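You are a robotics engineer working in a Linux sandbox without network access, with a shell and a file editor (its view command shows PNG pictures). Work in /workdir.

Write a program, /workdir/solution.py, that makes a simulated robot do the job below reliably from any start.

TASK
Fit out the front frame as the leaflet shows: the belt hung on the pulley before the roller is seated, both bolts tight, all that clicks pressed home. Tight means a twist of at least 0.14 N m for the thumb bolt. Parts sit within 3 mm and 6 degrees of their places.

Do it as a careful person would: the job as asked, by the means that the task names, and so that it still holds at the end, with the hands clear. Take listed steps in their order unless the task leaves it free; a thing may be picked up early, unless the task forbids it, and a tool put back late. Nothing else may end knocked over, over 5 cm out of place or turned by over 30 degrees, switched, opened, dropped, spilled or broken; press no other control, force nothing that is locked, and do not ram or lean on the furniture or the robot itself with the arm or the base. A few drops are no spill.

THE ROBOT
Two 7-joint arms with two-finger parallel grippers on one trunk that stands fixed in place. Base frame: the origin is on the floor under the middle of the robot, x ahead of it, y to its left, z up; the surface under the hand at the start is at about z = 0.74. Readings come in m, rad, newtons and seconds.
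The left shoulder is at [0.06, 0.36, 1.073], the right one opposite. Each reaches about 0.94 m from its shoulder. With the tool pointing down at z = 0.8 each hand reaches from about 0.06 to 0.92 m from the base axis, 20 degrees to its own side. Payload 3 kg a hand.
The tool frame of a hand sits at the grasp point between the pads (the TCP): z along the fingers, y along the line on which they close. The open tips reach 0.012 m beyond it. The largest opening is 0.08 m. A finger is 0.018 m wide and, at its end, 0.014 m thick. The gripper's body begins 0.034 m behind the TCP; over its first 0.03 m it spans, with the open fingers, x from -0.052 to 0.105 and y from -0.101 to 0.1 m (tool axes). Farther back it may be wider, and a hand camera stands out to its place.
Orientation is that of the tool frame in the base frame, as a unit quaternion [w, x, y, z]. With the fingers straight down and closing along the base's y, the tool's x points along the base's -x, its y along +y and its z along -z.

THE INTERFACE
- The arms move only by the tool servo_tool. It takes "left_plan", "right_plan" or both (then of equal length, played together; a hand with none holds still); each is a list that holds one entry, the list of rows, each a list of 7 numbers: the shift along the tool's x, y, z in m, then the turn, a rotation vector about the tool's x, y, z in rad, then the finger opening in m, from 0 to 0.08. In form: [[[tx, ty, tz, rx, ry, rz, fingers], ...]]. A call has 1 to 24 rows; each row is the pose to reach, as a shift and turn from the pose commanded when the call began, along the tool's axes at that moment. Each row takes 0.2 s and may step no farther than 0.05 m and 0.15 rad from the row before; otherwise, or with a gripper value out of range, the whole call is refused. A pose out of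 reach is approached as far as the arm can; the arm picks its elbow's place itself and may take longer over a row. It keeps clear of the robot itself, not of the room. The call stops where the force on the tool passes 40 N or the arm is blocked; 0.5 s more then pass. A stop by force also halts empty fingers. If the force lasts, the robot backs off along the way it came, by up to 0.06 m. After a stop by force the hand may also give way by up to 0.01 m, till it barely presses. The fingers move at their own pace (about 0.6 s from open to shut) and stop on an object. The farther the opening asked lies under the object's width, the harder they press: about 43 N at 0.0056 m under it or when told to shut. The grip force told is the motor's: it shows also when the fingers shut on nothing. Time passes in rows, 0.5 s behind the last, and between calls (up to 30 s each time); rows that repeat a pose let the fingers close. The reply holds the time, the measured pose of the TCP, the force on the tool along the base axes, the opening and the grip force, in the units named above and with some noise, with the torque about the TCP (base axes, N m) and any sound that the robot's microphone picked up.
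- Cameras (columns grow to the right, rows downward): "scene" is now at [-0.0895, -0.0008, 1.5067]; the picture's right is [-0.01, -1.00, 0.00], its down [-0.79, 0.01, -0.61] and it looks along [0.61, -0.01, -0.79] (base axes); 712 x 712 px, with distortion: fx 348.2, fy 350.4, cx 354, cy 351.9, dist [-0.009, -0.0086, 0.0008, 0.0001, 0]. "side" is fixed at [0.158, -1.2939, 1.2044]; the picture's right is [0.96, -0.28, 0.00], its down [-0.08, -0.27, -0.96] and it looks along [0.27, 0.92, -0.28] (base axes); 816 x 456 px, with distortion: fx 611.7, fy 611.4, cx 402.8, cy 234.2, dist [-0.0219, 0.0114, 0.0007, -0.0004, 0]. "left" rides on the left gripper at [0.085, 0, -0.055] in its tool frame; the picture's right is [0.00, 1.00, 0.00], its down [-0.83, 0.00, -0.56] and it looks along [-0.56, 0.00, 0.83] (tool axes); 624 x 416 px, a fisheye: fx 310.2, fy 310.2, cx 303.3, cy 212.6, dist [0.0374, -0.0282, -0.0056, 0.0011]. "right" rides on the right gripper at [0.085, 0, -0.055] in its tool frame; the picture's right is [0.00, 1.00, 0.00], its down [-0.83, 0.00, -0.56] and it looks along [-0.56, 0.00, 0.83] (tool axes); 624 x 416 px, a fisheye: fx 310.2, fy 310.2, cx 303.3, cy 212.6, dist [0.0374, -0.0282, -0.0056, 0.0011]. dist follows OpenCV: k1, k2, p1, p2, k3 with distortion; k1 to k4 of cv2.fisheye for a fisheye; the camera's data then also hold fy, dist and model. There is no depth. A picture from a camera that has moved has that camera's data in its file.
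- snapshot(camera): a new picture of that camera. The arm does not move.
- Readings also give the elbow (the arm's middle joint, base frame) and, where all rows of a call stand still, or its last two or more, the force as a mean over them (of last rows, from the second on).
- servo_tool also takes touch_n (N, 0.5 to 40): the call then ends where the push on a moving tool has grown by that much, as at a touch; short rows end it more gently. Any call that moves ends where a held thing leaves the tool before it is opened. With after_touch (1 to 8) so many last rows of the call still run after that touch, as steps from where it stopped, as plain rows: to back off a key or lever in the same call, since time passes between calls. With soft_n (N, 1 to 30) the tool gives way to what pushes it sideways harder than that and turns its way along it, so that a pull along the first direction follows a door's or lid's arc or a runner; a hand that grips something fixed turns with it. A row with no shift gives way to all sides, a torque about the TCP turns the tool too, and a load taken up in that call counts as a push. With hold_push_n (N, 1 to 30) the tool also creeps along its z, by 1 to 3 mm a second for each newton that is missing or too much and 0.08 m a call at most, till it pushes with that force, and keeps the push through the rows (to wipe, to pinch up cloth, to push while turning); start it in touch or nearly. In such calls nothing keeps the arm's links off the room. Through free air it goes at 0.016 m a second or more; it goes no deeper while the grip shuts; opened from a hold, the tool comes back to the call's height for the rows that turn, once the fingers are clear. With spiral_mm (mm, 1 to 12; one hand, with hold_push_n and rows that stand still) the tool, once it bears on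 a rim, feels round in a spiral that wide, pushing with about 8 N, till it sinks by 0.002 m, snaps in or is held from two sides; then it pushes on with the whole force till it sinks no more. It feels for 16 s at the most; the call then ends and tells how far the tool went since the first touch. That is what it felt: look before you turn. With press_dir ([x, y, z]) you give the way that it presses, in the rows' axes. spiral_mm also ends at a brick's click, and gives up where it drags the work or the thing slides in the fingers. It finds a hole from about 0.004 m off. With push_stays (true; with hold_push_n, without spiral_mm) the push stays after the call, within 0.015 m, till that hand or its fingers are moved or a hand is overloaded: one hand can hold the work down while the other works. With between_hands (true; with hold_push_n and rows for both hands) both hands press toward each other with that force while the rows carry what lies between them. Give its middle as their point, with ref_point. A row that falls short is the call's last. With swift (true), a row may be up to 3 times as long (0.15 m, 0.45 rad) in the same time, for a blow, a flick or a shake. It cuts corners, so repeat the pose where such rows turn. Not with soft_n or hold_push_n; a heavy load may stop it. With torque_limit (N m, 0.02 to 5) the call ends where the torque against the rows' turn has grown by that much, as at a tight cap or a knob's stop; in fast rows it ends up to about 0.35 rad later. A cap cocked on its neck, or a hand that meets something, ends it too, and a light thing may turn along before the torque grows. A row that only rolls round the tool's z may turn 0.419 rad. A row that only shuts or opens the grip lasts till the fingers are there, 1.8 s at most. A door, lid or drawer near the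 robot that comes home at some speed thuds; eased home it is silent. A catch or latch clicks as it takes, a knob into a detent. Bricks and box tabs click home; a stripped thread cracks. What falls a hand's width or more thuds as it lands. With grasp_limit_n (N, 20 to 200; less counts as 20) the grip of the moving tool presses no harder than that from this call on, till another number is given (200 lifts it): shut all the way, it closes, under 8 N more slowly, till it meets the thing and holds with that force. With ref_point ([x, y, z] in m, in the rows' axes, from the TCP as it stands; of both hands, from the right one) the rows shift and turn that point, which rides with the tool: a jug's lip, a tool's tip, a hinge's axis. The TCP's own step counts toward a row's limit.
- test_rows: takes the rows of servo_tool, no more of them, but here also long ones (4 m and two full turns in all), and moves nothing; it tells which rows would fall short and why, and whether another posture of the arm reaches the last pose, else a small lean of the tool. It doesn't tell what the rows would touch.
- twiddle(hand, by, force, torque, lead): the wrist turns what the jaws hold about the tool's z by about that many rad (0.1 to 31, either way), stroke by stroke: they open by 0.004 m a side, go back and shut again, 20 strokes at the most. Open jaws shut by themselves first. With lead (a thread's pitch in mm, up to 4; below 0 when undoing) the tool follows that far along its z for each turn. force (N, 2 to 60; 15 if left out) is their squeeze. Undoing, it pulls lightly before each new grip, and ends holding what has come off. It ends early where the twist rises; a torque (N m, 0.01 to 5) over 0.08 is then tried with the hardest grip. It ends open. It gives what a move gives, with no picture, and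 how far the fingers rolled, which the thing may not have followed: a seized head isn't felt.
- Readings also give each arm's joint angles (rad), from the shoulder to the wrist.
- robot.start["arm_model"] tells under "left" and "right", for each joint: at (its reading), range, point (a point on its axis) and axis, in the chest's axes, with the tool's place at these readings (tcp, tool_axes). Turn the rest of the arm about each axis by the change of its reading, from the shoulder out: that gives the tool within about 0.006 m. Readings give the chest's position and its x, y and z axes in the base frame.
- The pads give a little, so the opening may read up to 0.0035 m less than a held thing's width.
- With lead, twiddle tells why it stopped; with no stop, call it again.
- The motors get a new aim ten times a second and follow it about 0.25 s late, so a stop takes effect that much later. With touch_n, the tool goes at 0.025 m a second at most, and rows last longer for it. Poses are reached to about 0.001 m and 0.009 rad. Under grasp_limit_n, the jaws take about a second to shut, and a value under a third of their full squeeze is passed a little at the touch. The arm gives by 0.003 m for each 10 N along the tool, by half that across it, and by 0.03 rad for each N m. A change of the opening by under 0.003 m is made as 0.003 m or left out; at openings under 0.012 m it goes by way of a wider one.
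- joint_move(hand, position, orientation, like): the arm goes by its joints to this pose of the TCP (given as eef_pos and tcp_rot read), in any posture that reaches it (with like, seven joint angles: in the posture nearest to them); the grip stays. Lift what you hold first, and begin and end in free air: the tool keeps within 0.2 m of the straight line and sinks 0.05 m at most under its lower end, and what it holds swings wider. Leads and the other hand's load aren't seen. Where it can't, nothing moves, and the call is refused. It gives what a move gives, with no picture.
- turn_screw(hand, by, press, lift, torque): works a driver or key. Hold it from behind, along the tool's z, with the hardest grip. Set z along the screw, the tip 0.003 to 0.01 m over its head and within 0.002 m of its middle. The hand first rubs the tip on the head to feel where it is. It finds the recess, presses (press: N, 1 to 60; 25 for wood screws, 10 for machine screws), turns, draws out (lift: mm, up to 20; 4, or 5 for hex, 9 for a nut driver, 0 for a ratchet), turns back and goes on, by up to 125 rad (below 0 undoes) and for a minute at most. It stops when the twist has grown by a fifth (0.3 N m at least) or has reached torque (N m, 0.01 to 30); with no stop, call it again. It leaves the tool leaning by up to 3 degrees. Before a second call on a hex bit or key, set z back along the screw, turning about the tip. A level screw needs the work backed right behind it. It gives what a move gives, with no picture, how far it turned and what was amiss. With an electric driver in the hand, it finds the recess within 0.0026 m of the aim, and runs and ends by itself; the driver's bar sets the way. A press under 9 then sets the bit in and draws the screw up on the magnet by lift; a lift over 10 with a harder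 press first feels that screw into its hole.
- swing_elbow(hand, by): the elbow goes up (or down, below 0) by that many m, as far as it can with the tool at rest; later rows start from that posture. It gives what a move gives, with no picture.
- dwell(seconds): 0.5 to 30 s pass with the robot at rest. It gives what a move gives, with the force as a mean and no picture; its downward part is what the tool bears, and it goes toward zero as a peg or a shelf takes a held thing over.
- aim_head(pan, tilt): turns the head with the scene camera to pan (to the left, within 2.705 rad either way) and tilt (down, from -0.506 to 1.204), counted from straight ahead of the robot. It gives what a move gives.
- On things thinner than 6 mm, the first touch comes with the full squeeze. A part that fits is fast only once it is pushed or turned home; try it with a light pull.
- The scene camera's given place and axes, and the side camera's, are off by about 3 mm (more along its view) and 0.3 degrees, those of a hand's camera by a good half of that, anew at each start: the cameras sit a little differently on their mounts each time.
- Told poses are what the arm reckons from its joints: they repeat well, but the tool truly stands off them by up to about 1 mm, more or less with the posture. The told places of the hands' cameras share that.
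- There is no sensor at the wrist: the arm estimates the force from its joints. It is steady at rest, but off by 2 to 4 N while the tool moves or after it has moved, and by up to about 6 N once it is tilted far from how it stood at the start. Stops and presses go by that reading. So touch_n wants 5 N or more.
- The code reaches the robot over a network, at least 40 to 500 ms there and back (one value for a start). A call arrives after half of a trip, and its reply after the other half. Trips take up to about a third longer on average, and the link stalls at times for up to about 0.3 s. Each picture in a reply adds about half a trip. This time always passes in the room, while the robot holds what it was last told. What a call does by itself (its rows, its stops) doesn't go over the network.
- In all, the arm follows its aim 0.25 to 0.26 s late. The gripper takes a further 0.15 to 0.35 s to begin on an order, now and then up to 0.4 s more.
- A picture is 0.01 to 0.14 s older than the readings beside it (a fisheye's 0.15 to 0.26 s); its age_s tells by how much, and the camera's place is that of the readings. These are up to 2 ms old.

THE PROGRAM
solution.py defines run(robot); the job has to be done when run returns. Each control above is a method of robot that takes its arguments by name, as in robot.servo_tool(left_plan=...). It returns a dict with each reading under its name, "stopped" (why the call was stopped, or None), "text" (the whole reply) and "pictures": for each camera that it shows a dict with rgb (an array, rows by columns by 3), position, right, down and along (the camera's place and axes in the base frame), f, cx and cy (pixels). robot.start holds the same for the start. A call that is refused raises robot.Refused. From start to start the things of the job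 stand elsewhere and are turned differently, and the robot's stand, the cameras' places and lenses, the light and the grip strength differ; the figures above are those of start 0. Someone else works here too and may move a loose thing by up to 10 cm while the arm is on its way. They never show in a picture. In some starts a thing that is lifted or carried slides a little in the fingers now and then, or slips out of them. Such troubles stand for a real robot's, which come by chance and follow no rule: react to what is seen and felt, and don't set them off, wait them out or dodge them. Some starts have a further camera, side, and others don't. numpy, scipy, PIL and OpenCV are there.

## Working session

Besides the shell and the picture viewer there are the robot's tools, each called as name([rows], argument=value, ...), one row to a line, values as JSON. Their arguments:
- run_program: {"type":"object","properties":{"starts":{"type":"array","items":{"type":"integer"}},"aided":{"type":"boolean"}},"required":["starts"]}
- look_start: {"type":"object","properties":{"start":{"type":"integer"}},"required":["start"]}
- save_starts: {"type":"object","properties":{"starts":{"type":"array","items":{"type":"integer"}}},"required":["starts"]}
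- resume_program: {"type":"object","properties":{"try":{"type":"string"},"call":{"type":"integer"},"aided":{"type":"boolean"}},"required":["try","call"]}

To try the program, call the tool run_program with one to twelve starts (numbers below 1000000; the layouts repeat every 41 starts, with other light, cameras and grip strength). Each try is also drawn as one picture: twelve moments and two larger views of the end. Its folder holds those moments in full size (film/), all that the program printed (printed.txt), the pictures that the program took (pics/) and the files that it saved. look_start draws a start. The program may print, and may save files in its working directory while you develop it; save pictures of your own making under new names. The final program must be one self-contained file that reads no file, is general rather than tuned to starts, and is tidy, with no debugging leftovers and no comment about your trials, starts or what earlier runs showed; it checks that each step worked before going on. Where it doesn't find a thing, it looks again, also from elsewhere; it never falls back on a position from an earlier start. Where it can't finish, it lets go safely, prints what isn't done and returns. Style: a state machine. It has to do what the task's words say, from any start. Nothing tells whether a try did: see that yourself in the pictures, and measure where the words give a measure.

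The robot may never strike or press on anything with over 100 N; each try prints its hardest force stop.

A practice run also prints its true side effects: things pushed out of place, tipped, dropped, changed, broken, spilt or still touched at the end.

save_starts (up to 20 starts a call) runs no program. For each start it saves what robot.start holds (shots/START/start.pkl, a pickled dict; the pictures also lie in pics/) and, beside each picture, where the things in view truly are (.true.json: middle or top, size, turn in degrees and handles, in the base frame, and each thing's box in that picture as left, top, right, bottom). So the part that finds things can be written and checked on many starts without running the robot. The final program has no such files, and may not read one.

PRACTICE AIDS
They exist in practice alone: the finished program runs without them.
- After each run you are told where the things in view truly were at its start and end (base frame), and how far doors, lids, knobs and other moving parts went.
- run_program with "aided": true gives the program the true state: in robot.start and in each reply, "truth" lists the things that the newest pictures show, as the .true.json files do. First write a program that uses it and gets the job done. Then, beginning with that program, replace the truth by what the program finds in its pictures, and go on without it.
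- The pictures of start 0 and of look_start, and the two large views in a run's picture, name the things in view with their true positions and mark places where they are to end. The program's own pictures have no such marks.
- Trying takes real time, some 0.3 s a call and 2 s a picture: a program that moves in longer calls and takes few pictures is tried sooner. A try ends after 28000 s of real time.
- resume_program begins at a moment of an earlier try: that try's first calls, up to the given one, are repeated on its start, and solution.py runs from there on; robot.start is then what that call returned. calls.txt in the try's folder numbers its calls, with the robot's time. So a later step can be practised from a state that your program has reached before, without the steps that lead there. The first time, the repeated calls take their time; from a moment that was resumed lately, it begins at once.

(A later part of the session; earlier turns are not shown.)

run_program(starts=[79,80,81,82,83,84,85,86,87,88])

```text
start 79: the program ran to its end; ended at 1508 s after 510 calls; force stops 0; side effects: none; picture: runs/052_start79/film.png
truly, at the start (base frame, m): drive roller middle [0.313, -0.015, 0.813], turned -90.0 degrees; ribbed belt middle [0.33, -0.409, 0.744], turned -67.0 degrees; frame wheel middle [0.44, 0.39, 0.769], turned -90.0 degrees; motor pad middle [0.658, 0.359, 0.749], turned -62.0 degrees; frame wheel middle [0.44, -0.42, 0.769], turned -90.0 degrees; motor pad middle [0.643, -0.391, 0.749], turned -113.0 degrees; finned power module middle [0.31, 0.35, 0.755], turned -86.0 degrees; capacitor middle [0.376, 0.411, 0.758], turned -59.0 degrees; cord grommet middle [0.371, 0.299, 0.751], turned 0.0 degrees; wheel hood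 middle [0.47, 0.295, 0.754], turned -103.0 degrees; deck cushion middle [0.55, 0.259, 0.747], turned -84.0 degrees; corner bumper middle [0.62, 0.254, 0.75], turned -105.0 degrees; thumb bolt middle [0.525, 0.39, 0.763], turned -90.0 degrees; wheel hood middle [0.454, -0.301, 0.754], turned -90.0 degrees; deck cushion middle [0.574, -0.299, 0.747], turned -78.0 degrees; corner bumper middle [0.644, -0.294, 0.75], turned -75.0 degrees
truly, at the end (base frame, m): drive roller middle [0.44, -0.015, 0.814], turned -90.0 degrees; ribbed belt middle [0.44, -0.18, 0.8], turned -1.0 degrees; frame wheel middle [0.54, 0.226, 0.785], turned 91.0 degrees; motor pad middle [0.548, -0.125, 0.783], turned -63.0 degrees; frame wheel middle [0.541, -0.256, 0.785], turned -90.0 degrees; motor pad middle [0.548, -0.055, 0.783], turned -115.0 degrees; finned power module middle [0.542, 0.116, 0.789], turned -90.0 degrees; capacitor middle [0.542, 0.016, 0.792], turned -149.0 degrees; cord grommet middle [0.599, -0.015, 0.809], turned -90.0 degrees; wheel hood middle [0.54, 0.226, 0.804], turned 90.0 degrees; deck cushion middle [0.398, 0.195, 0.817], turned 53.0 degrees; corner bumper middle [0.6, 0.183, 0.82], turned -102.0 degrees; thumb bolt middle [0.44, 0.195, 0.816], turned -119.0 degrees; wheel hood middle [0.54, -0.256, 0.804], turned -90.0 degrees; deck cushion middle [0.398, -0.225, 0.817], turned -63.0 degrees; corner bumper middle [0.6, -0.213, 0.82], turned -180.0 degrees
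wheel, carry: stopped in row 6 (left hand): the held thing left the tool; the commanded pose is now the measured one
All parts are fitted.

start 80: the program ran to its end; ended at 1273 s after 447 calls; force stops 1, the hardest at 40 N; side effects: none; picture: runs/052_start80/film.png
truly, at the start (base frame, m): drive roller middle [0.313, -0.015, 0.813], turned -90.0 degrees; ribbed belt middle [0.336, -0.428, 0.744], turned -86.0 degrees; frame wheel middle [0.44, 0.39, 0.769], turned -90.0 degrees; motor pad middle [0.722, 0.369, 0.749], turned -114.0 degrees; frame wheel middle [0.44, -0.42, 0.769], turned -90.0 degrees; motor pad middle [0.603, -0.453, 0.749], turned -96.0 degrees; finned power module middle [0.315, 0.358, 0.755], turned -88.0 degrees; capacitor middle [0.382, 0.392, 0.758], turned -93.0 degrees; cord grommet middle [0.354, 0.231, 0.751], turned -11.0 degrees; wheel hood middle [0.457, 0.29, 0.754], turned -84.0 degrees; deck cushion middle [0.573, 0.282, 0.747], turned -98.0 degrees; corner bumper middle [0.643, 0.285, 0.75], turned -62.0 degrees; thumb bolt middle [0.525, 0.39, 0.763], turned -90.0 degrees; wheel hood middle [0.452, -0.284, 0.754], turned -93.0 degrees; deck cushion middle [0.529, -0.314, 0.747], turned -113.0 degrees; corner bumper middle [0.598, -0.285, 0.75], turned -119.0 degrees
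truly, at the end (base frame, m): drive roller middle [0.44, -0.015, 0.814], turned -90.0 degrees; ribbed belt middle [0.44, -0.179, 0.8], turned 0.0 degrees; frame wheel middle [0.539, 0.226, 0.785], turned -90.0 degrees; motor pad middle [0.548, -0.125, 0.783], turned -113.0 degrees; frame wheel middle [0.541, -0.256, 0.785], turned -90.0 degrees; motor pad middle [0.548, -0.055, 0.783], turned -95.0 degrees; finned power module middle [0.542, 0.116, 0.789], turned -90.0 degrees; capacitor middle [0.542, 0.015, 0.792], turned -138.0 degrees; cord grommet middle [0.6, -0.015, 0.809], turned 90.0 degrees; wheel hood middle [0.54, 0.226, 0.804], turned -90.0 degrees; deck cushion middle [0.398, 0.195, 0.817], turned 81.0 degrees; corner bumper middle [0.6, 0.183, 0.82], turned -78.0 degrees; thumb bolt middle [0.44, 0.195, 0.816], turned -119.0 degrees; wheel hood middle [0.54, -0.256, 0.804], turned -90.0 degrees; deck cushion middle [0.398, -0.225, 0.817], turned -80.0 degrees; corner bumper middle [0.6, -0.213, 0.82], turned -32.0 degrees
All parts are fitted.

start 81: the program ran to its end; ended at 1590 s after 554 calls; force stops 0; side effects: none; picture: runs/052_start81/film.png
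truly, at the start (base frame, m): drive roller middle [0.513, -0.015, 0.813], turned -90.0 degrees; ribbed belt middle [0.523, -0.395, 0.744], turned -80.0 degrees; frame wheel middle [0.64, 0.39, 0.769], turned -90.0 degrees; motor pad middle [0.812, 0.399, 0.749], turned -92.0 degrees; frame wheel middle [0.64, -0.42, 0.769], turned -90.0 degrees; motor pad middle [0.884, -0.368, 0.749], turned -109.0 degrees; finned power module middle [0.5, 0.356, 0.755], turned -78.0 degrees; capacitor middle [0.57, 0.363, 0.758], turned -121.0 degrees; cord grommet middle [0.518, 0.21, 0.751], turned -28.0 degrees; wheel hood middle [0.655, 0.319, 0.754], turned -96.0 degrees; deck cushion middle [0.76, 0.29, 0.747], turned -65.0 degrees; corner bumper middle [0.817, 0.309, 0.75], turned -108.0 degrees; thumb bolt middle [0.725, 0.39, 0.763], turned -90.0 degrees; wheel hood middle [0.652, -0.303, 0.754], turned -100.0 degrees; deck cushion middle [0.671, -0.355, 0.747], turned -87.0 degrees; corner bumper middle [0.788, -0.295, 0.75], turned -98.0 degrees
truly, at the end (base frame, m): drive roller middle [0.64, -0.015, 0.814], turned -90.0 degrees; ribbed belt middle [0.64, -0.178, 0.8], turned 0.0 degrees; frame wheel middle [0.74, 0.225, 0.785], turned -90.0 degrees; motor pad middle [0.748, -0.125, 0.783], turned -90.0 degrees; frame wheel middle [0.74, -0.255, 0.785], turned -90.0 degrees; motor pad middle [0.748, -0.055, 0.783], turned -142.0 degrees; finned power module middle [0.742, 0.116, 0.789], turned -90.0 degrees; capacitor middle [0.741, 0.016, 0.792], turned -137.0 degrees; cord grommet middle [0.8, -0.015, 0.809], turned -90.0 degrees; wheel hood middle [0.74, 0.226, 0.804], turned -90.0 degrees; deck cushion middle [0.598, 0.195, 0.817], turned 64.0 degrees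; corner bumper middle [0.8, 0.183, 0.82], turned -97.0 degrees; thumb bolt middle [0.64, 0.195, 0.816], turned -120.0 degrees; wheel hood middle [0.74, -0.256, 0.804], turned -90.0 degrees; deck cushion middle [0.598, -0.225, 0.817], turned -162.0 degrees; corner bumper middle [0.8, -0.213, 0.82], turned 131.0 degrees
capacitor, grasp: the fingers closed to 0 mm
cushion, carry: it has slid too far in the fingers
All parts are fitted.

start 82: the program ran to its end; ended at 1713 s after 574 calls; force stops 3, the hardest at 40 N; side effects: none; picture: runs/052_start82/film.png
truly, at the start (base frame, m): drive roller middle [0.313, -0.015, 0.813], turned -90.0 degrees; ribbed belt middle [0.323, -0.381, 0.744], turned -90.0 degrees; frame wheel middle [0.44, 0.39, 0.769], turned -90.0 degrees; motor pad middle [0.712, 0.386, 0.749], turned -82.0 degrees; frame wheel middle [0.44, -0.42, 0.769], turned -90.0 degrees; motor pad middle [0.604, -0.4, 0.749], turned -121.0 degrees; finned power module middle [0.3, 0.365, 0.755], turned -102.0 degrees; capacitor middle [0.378, 0.399, 0.758], turned -76.0 degrees; cord grommet middle [0.344, 0.2, 0.751], turned -29.0 degrees; wheel hood middle [0.448, 0.271, 0.754], turned -119.0 degrees; deck cushion middle [0.521, 0.286, 0.747], turned -87.0 degrees; corner bumper middle [0.605, 0.255, 0.75], turned -64.0 degrees; thumb bolt middle [0.525, 0.39, 0.763], turned -90.0 degrees; wheel hood middle [0.431, -0.304, 0.754], turned -85.0 degrees; deck cushion middle [0.55, -0.296, 0.747], turned -86.0 degrees; corner bumper middle [0.699, -0.34, 0.75], turned -81.0 degrees
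truly, at the end (base frame, m): drive roller middle [0.44, -0.015, 0.814], turned -90.0 degrees; ribbed belt middle [0.44, -0.178, 0.8], turned 0.0 degrees; frame wheel middle [0.539, 0.226, 0.785], turned -90.0 degrees; motor pad middle [0.548, -0.124, 0.783], turned -83.0 degrees; frame wheel middle [0.54, -0.256, 0.785], turned -90.0 degrees; motor pad middle [0.548, -0.055, 0.783], turned -117.0 degrees; finned power module middle [0.542, 0.116, 0.789], turned -90.0 degrees; capacitor middle [0.542, 0.015, 0.792], turned -121.0 degrees; cord grommet middle [0.6, -0.014, 0.809], turned -90.0 degrees; wheel hood middle [0.54, 0.226, 0.804], turned -90.0 degrees; deck cushion middle [0.398, 0.195, 0.817], turned 57.0 degrees; corner bumper middle [0.6, 0.183, 0.82], turned 117.0 degrees; thumb bolt middle [0.44, 0.195, 0.816], turned -118.0 degrees; wheel hood middle [0.54, -0.256, 0.804], turned -90.0 degrees; deck cushion middle [0.398, -0.225, 0.817], turned -57.0 degrees; corner bumper middle [0.6, -0.213, 0.82], turned -62.0 degrees
wheel, carry: stopped in row 6 (right hand): the held thing left the tool; the commanded pose is now the measured one
All parts are fitted.

start 83: the program ran to its end; ended at 1309 s after 465 calls; force stops 2, the hardest at 40 N; side effects: none; picture: runs/052_start83/film.png
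truly, at the start (base frame, m): drive roller middle [0.313, -0.015, 0.813], turned -90.0 degrees; ribbed belt middle [0.319, -0.423, 0.744], turned -81.0 degrees; frame wheel middle [0.44, 0.39, 0.769], turned -90.0 degrees; motor pad middle [0.608, 0.353, 0.749], turned -114.0 degrees; frame wheel middle [0.44, -0.42, 0.769], turned -90.0 degrees; motor pad middle [0.642, -0.424, 0.749], turned -117.0 degrees; finned power module middle [0.31, 0.373, 0.755], turned -93.0 degrees; capacitor middle [0.373, 0.359, 0.758], turned -92.0 degrees; cord grommet middle [0.35, 0.251, 0.751], turned 34.0 degrees; wheel hood middle [0.451, 0.305, 0.754], turned -100.0 degrees; deck cushion middle [0.549, 0.284, 0.747], turned -88.0 degrees; corner bumper middle [0.599, 0.273, 0.75], turned -60.0 degrees; thumb bolt middle [0.525, 0.39, 0.763], turned -90.0 degrees; wheel hood middle [0.452, -0.349, 0.754], turned -103.0 degrees; deck cushion middle [0.433, -0.28, 0.747], turned -85.0 degrees; corner bumper middle [0.63, -0.318, 0.75], turned -76.0 degrees
truly, at the end (base frame, m): drive roller middle [0.44, -0.015, 0.814], turned -90.0 degrees; ribbed belt middle [0.44, -0.179, 0.8], turned 0.0 degrees; frame wheel middle [0.54, 0.226, 0.785], turned -90.0 degrees; motor pad middle [0.548, -0.124, 0.783], turned -100.0 degrees; frame wheel middle [0.541, -0.256, 0.785], turned -90.0 degrees; motor pad middle [0.548, -0.055, 0.783], turned -116.0 degrees; finned power module middle [0.542, 0.116, 0.789], turned -90.0 degrees; capacitor middle [0.542, 0.015, 0.792], turned -152.0 degrees; cord grommet middle [0.6, -0.015, 0.809], turned 91.0 degrees; wheel hood middle [0.54, 0.226, 0.804], turned -90.0 degrees; deck cushion middle [0.398, 0.195, 0.817], turned 77.0 degrees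; corner bumper middle [0.6, 0.183, 0.82], turned 134.0 degrees; thumb bolt middle [0.44, 0.195, 0.816], turned -120.0 degrees; wheel hood middle [0.54, -0.256, 0.804], turned -90.0 degrees; deck cushion middle [0.398, -0.225, 0.817], turned -26.0 degrees; corner bumper middle [0.6, -0.213, 0.82], turned -121.0 degrees
All parts are fitted.

start 84: the program ran to its end; ended at 1630 s after 530 calls; force stops 4, the hardest at 40 N; side effects: none; picture: runs/052_start84/film.png
truly, at the start (base frame, m): drive roller middle [0.313, -0.015, 0.813], turned -90.0 degrees; ribbed belt middle [0.331, -0.399, 0.744], turned -79.0 degrees; frame wheel middle [0.44, 0.39, 0.769], turned -90.0 degrees; motor pad middle [0.641, 0.342, 0.749], turned -62.0 degrees; frame wheel middle [0.44, -0.42, 0.769], turned -90.0 degrees; motor pad middle [0.577, -0.465, 0.749], turned -73.0 degrees; finned power module middle [0.298, 0.35, 0.755], turned -77.0 degrees; capacitor middle [0.376, 0.414, 0.758], turned -92.0 degrees; cord grommet middle [0.37, 0.287, 0.751], turned 5.0 degrees; wheel hood middle [0.469, 0.315, 0.754], turned -107.0 degrees; deck cushion middle [0.62, 0.276, 0.747], turned -92.0 degrees; corner bumper middle [0.676, 0.171, 0.75], turned -76.0 degrees; thumb bolt middle [0.525, 0.39, 0.763], turned -90.0 degrees; wheel hood middle [0.454, -0.306, 0.754], turned -58.0 degrees; deck cushion middle [0.569, -0.284, 0.747], turned -99.0 degrees; corner bumper middle [0.587, -0.359, 0.75], turned -66.0 degrees
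truly, at the end (base frame, m): drive roller middle [0.44, -0.015, 0.814], turned -90.0 degrees; ribbed belt middle [0.44, -0.178, 0.8], turned 0.0 degrees; frame wheel middle [0.54, 0.226, 0.785], turned -90.0 degrees; motor pad middle [0.548, -0.055, 0.783], turned 177.0 degrees; frame wheel middle [0.54, -0.256, 0.785], turned -90.0 degrees; motor pad middle [0.548, -0.125, 0.783], turned -12.0 degrees; finned power module middle [0.542, 0.116, 0.789], turned -90.0 degrees; capacitor middle [0.542, 0.014, 0.792], turned 179.0 degrees; cord grommet middle [0.6, -0.015, 0.809], turned -90.0 degrees; wheel hood middle [0.54, 0.226, 0.804], turned -90.0 degrees; deck cushion middle [0.398, 0.195, 0.817], turned -168.0 degrees; corner bumper middle [0.6, 0.183, 0.82], turned -58.0 degrees; thumb bolt middle [0.44, 0.195, 0.816], turned -120.0 degrees; wheel hood middle [0.54, -0.256, 0.804], turned -90.0 degrees; deck cushion middle [0.398, -0.225, 0.817], turned -55.0 degrees; corner bumper middle [0.6, -0.213, 0.82], turned -100.0 degrees
All parts are fitted.

start 85: the program ran to its end; ended at 1552 s after 546 calls; force stops 2, the hardest at 40 N; side effects: none; picture: runs/052_start85/film.png
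truly, at the start (base frame, m): drive roller middle [0.313, -0.015, 0.813], turned -90.0 degrees; ribbed belt middle [0.333, -0.388, 0.744], turned -86.0 degrees; frame wheel middle [0.44, 0.39, 0.769], turned -90.0 degrees; motor pad middle [0.657, 0.367, 0.749], turned -99.0 degrees; frame wheel middle [0.44, -0.42, 0.769], turned -90.0 degrees; motor pad middle [0.579, -0.469, 0.749], turned -69.0 degrees; finned power module middle [0.297, 0.37, 0.755], turned -76.0 degrees; capacitor middle [0.386, 0.349, 0.758], turned -83.0 degrees; cord grommet middle [0.347, 0.268, 0.751], turned 11.0 degrees; wheel hood middle [0.45, 0.314, 0.754], turned -96.0 degrees; deck cushion middle [0.488, 0.247, 0.747], turned -103.0 degrees; corner bumper middle [0.704, 0.274, 0.75], turned -95.0 degrees; thumb bolt middle [0.525, 0.39, 0.763], turned -90.0 degrees; wheel hood middle [0.471, -0.327, 0.754], turned -109.0 degrees; deck cushion middle [0.557, -0.341, 0.747], turned -69.0 degrees; corner bumper middle [0.617, -0.326, 0.75], turned -57.0 degrees
truly, at the end (base frame, m): drive roller middle [0.44, -0.015, 0.814], turned -90.0 degrees; ribbed belt middle [0.44, -0.178, 0.8], turned 0.0 degrees; frame wheel middle [0.54, 0.226, 0.785], turned -90.0 degrees; motor pad middle [0.548, -0.125, 0.783], turned -101.0 degrees; frame wheel middle [0.54, -0.256, 0.785], turned -90.0 degrees; motor pad middle [0.548, -0.055, 0.783], turned 20.0 degrees; finned power module middle [0.542, 0.116, 0.789], turned -90.0 degrees; capacitor middle [0.542, 0.015, 0.792], turned -156.0 degrees; cord grommet middle [0.6, -0.015, 0.809], turned -90.0 degrees; wheel hood middle [0.54, 0.226, 0.804], turned -91.0 degrees; deck cushion middle [0.398, 0.195, 0.817], turned 0.0 degrees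; corner bumper middle [0.6, 0.183, 0.82], turned -140.0 degrees; thumb bolt middle [0.44, 0.195, 0.816], turned -119.0 degrees; wheel hood middle [0.54, -0.256, 0.804], turned -90.0 degrees; deck cushion middle [0.398, -0.225, 0.817], turned -129.0 degrees; corner bumper middle [0.6, -0.213, 0.82], turned -102.0 degrees
All parts are fitted.

start 86: the program ran to its end; ended at 1949 s after 627 calls; force stops 2, the hardest at 40 N; side effects: none; picture: runs/052_start86/film.png
truly, at the start (base frame, m): drive roller middle [0.313, -0.015, 0.813], turned -90.0 degrees; ribbed belt middle [0.305, -0.385, 0.744], turned -86.0 degrees; frame wheel middle [0.44, 0.39, 0.769], turned -90.0 degrees; motor pad middle [0.576, 0.354, 0.749], turned -126.0 degrees; frame wheel middle [0.44, -0.42, 0.769], turned -90.0 degrees; motor pad middle [0.585, -0.398, 0.749], turned -83.0 degrees; finned power module middle [0.307, 0.357, 0.755], turned -95.0 degrees; capacitor middle [0.372, 0.39, 0.758], turned -100.0 degrees; cord grommet middle [0.385, 0.292, 0.751], turned -15.0 degrees; wheel hood middle [0.45, 0.322, 0.754], turned -90.0 degrees; deck cushion middle [0.484, 0.25, 0.747], turned -54.0 degrees; corner bumper middle [0.607, 0.289, 0.75], turned -69.0 degrees; thumb bolt middle [0.525, 0.39, 0.763], turned -90.0 degrees; wheel hood middle [0.453, -0.344, 0.754], turned -109.0 degrees; deck cushion middle [0.515, -0.283, 0.747], turned -53.0 degrees; corner bumper middle [0.671, -0.356, 0.75], turned -109.0 degrees
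truly, at the end (base frame, m): drive roller middle [0.44, -0.015, 0.814], turned -90.0 degrees; ribbed belt middle [0.441, -0.178, 0.8], turned 0.0 degrees; frame wheel middle [0.539, 0.226, 0.785], turned -90.0 degrees; motor pad middle [0.548, -0.125, 0.783], turned -111.0 degrees; frame wheel middle [0.54, -0.256, 0.785], turned -90.0 degrees; motor pad middle [0.548, -0.055, 0.783], turned -83.0 degrees; finned power module middle [0.542, 0.116, 0.789], turned -90.0 degrees; capacitor middle [0.542, 0.015, 0.792], turned -146.0 degrees; cord grommet middle [0.6, -0.015, 0.809], turned -90.0 degrees; wheel hood middle [0.54, 0.226, 0.804], turned -90.0 degrees; deck cushion middle [0.398, 0.195, 0.817], turned -159.0 degrees; corner bumper middle [0.6, 0.183, 0.82], turned -115.0 degrees; thumb bolt middle [0.44, 0.195, 0.816], turned -120.0 degrees; wheel hood middle [0.54, -0.256, 0.804], turned -90.0 degrees; deck cushion middle [0.398, -0.225, 0.817], turned 5.0 degrees; corner bumper middle [0.6, -0.213, 0.82], turned 168.0 degrees
switch, approach: the arm fell short
bumper, carry: stopped in row 11 (right hand): the held thing left the tool; the commanded pose is now the measured one
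All parts are fitted.

start 87: the program ran to its end; ended at 1656 s after 528 calls; force stops 0; side effects: none; picture: runs/052_start87/film.png
truly, at the start (base frame, m): drive roller middle [0.313, -0.015, 0.813], turned -90.0 degrees; ribbed belt middle [0.312, -0.397, 0.744], turned -101.0 degrees; frame wheel middle [0.44, 0.39, 0.769], turned -90.0 degrees; motor pad middle [0.615, 0.257, 0.749], turned -86.0 degrees; frame wheel middle [0.44, -0.42, 0.769], turned -90.0 degrees; motor pad middle [0.604, -0.363, 0.749], turned -55.0 degrees; finned power module middle [0.31, 0.361, 0.755], turned -92.0 degrees; capacitor middle [0.371, 0.375, 0.758], turned -106.0 degrees; cord grommet middle [0.355, 0.215, 0.751], turned -34.0 degrees; wheel hood middle [0.457, 0.303, 0.754], turned -133.0 degrees; deck cushion middle [0.56, 0.266, 0.747], turned -101.0 degrees; corner bumper middle [0.704, 0.224, 0.75], turned -75.0 degrees; thumb bolt middle [0.525, 0.39, 0.763], turned -90.0 degrees; wheel hood middle [0.454, -0.32, 0.754], turned -103.0 degrees; deck cushion middle [0.616, -0.295, 0.747], turned -107.0 degrees; corner bumper middle [0.727, -0.303, 0.75], turned -114.0 degrees
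truly, at the end (base frame, m): drive roller middle [0.44, -0.015, 0.814], turned -90.0 degrees; ribbed belt middle [0.439, -0.178, 0.8], turned 0.0 degrees; frame wheel middle [0.54, 0.226, 0.785], turned -90.0 degrees; motor pad middle [0.548, -0.125, 0.783], turned -12.0 degrees; frame wheel middle [0.541, -0.256, 0.785], turned -90.0 degrees; motor pad middle [0.548, -0.056, 0.783], turned -85.0 degrees; finned power module middle [0.542, 0.115, 0.789], turned -90.0 degrees; capacitor middle [0.541, 0.015, 0.792], turned -151.0 degrees; cord grommet middle [0.6, -0.015, 0.809], turned -90.0 degrees; wheel hood middle [0.54, 0.226, 0.804], turned 90.0 degrees; deck cushion middle [0.398, 0.195, 0.817], turned 127.0 degrees; corner bumper middle [0.6, 0.183, 0.82], turned -125.0 degrees; thumb bolt middle [0.44, 0.195, 0.816], turned -120.0 degrees; wheel hood middle [0.54, -0.256, 0.804], turned -90.0 degrees; deck cushion middle [0.398, -0.225, 0.817], turned 177.0 degrees; corner bumper middle [0.6, -0.213, 0.82], turned -101.0 degrees
cord grommet, release: the arm fell short
All parts are fitted.

start 88: the program ran to its end; ended at 1644 s after 538 calls; force stops 0; side effects: none; picture: runs/052_start88/film.png
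truly, at the start (base frame, m): drive roller middle [0.313, -0.015, 0.813], turned -90.0 degrees; ribbed belt middle [0.34, -0.4, 0.744], turned -80.0 degrees; frame wheel middle [0.44, 0.39, 0.769], turned -90.0 degrees; motor pad middle [0.673, 0.37, 0.749], turned -86.0 degrees; frame wheel middle [0.44, -0.42, 0.769], turned -90.0 degrees; motor pad middle [0.618, -0.406, 0.749], turned -85.0 degrees; finned power module middle [0.289, 0.355, 0.755], turned -93.0 degrees; capacitor middle [0.362, 0.4, 0.758], turned -94.0 degrees; cord grommet middle [0.396, 0.286, 0.751], turned -23.0 degrees; wheel hood middle [0.471, 0.291, 0.754], turned -92.0 degrees; deck cushion middle [0.558, 0.283, 0.747], turned -102.0 degrees; corner bumper middle [0.713, 0.301, 0.75], turned -80.0 degrees; thumb bolt middle [0.525, 0.39, 0.763], turned -90.0 degrees; wheel hood middle [0.469, -0.305, 0.754], turned -101.0 degrees; deck cushion middle [0.655, -0.331, 0.747], turned -77.0 degrees; corner bumper middle [0.606, -0.281, 0.75], turned -66.0 degrees
truly, at the end (base frame, m): drive roller middle [0.44, -0.015, 0.814], turned -90.0 degrees; ribbed belt middle [0.44, -0.178, 0.8], turned 0.0 degrees; frame wheel middle [0.541, 0.226, 0.785], turned -90.0 degrees; motor pad middle [0.548, -0.124, 0.783], turned -87.0 degrees; frame wheel middle [0.54, -0.256, 0.785], turned -90.0 degrees; motor pad middle [0.548, -0.055, 0.783], turned -87.0 degrees; finned power module middle [0.542, 0.116, 0.789], turned -90.0 degrees; capacitor middle [0.542, 0.015, 0.792], turned -169.0 degrees; cord grommet middle [0.6, -0.015, 0.809], turned 90.0 degrees; wheel hood middle [0.54, 0.226, 0.804], turned -90.0 degrees; deck cushion middle [0.398, 0.195, 0.817], turned 62.0 degrees;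 corner bumper middle [0.6, 0.183, 0.82], turned -124.0 degrees; thumb bolt middle [0.44, 0.195, 0.816], turned -120.0 degrees; wheel hood middle [0.54, -0.256, 0.804], turned -90.0 degrees; deck cushion middle [0.398, -0.225, 0.817], turned -48.0 degrees; corner bumper middle [0.6, -0.213, 0.82], turned 20.0 degrees
power module, grasp: the fingers closed to 0 mm
All parts are fitted.
```

```bash
cd /workdir; cmp solution.py dev/final_v3.py && echo same; python3 -m py_compile solution.py && echo compiles; wc -l solution.py; ls runs/052_start88 | head; grep -nE "open\(|imwrite|truth|np\.load|pickle" solution.py | head
```

```text
same
compiles
2520 solution.py
calls.txt
film
film.png
pics
printed.txt
solution.py
```

View /workdir/runs/052_start88/film.png

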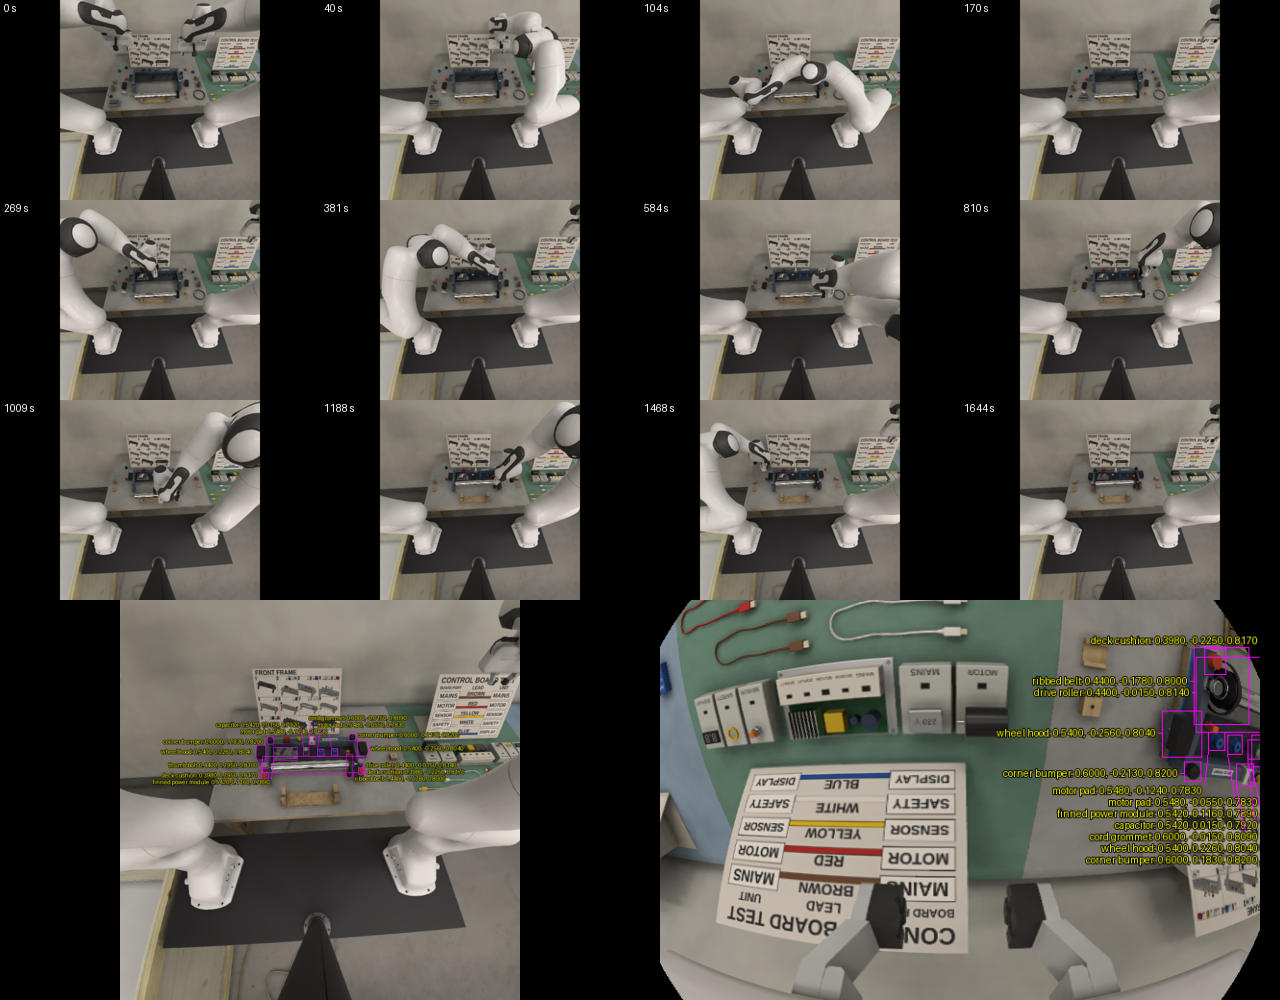

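```bash
cd /workdir; for s in 79 80 81 82 83 84 85 86 87 88; do echo "== $s"; cat runs/052_start$s/printed.txt | cut -c1-200 | grep -iE "twist|slip|drop|nothing|short|not done|All parts|slid|again|N m" | head -14; done
```

```text
== 79
All parts are fitted.
== 80
All parts are fitted.
== 81
cushion, carry: it has slid too far in the fingers
All parts are fitted.
== 82
All parts are fitted.
== 83
All parts are fitted.
== 84
All parts are fitted.
== 85
All parts are fitted.
== 86
switch, approach: the arm fell short
All parts are fitted.
== 87
cord grommet, release: the arm fell short
All parts are fitted.
== 88
All parts are fitted.
```

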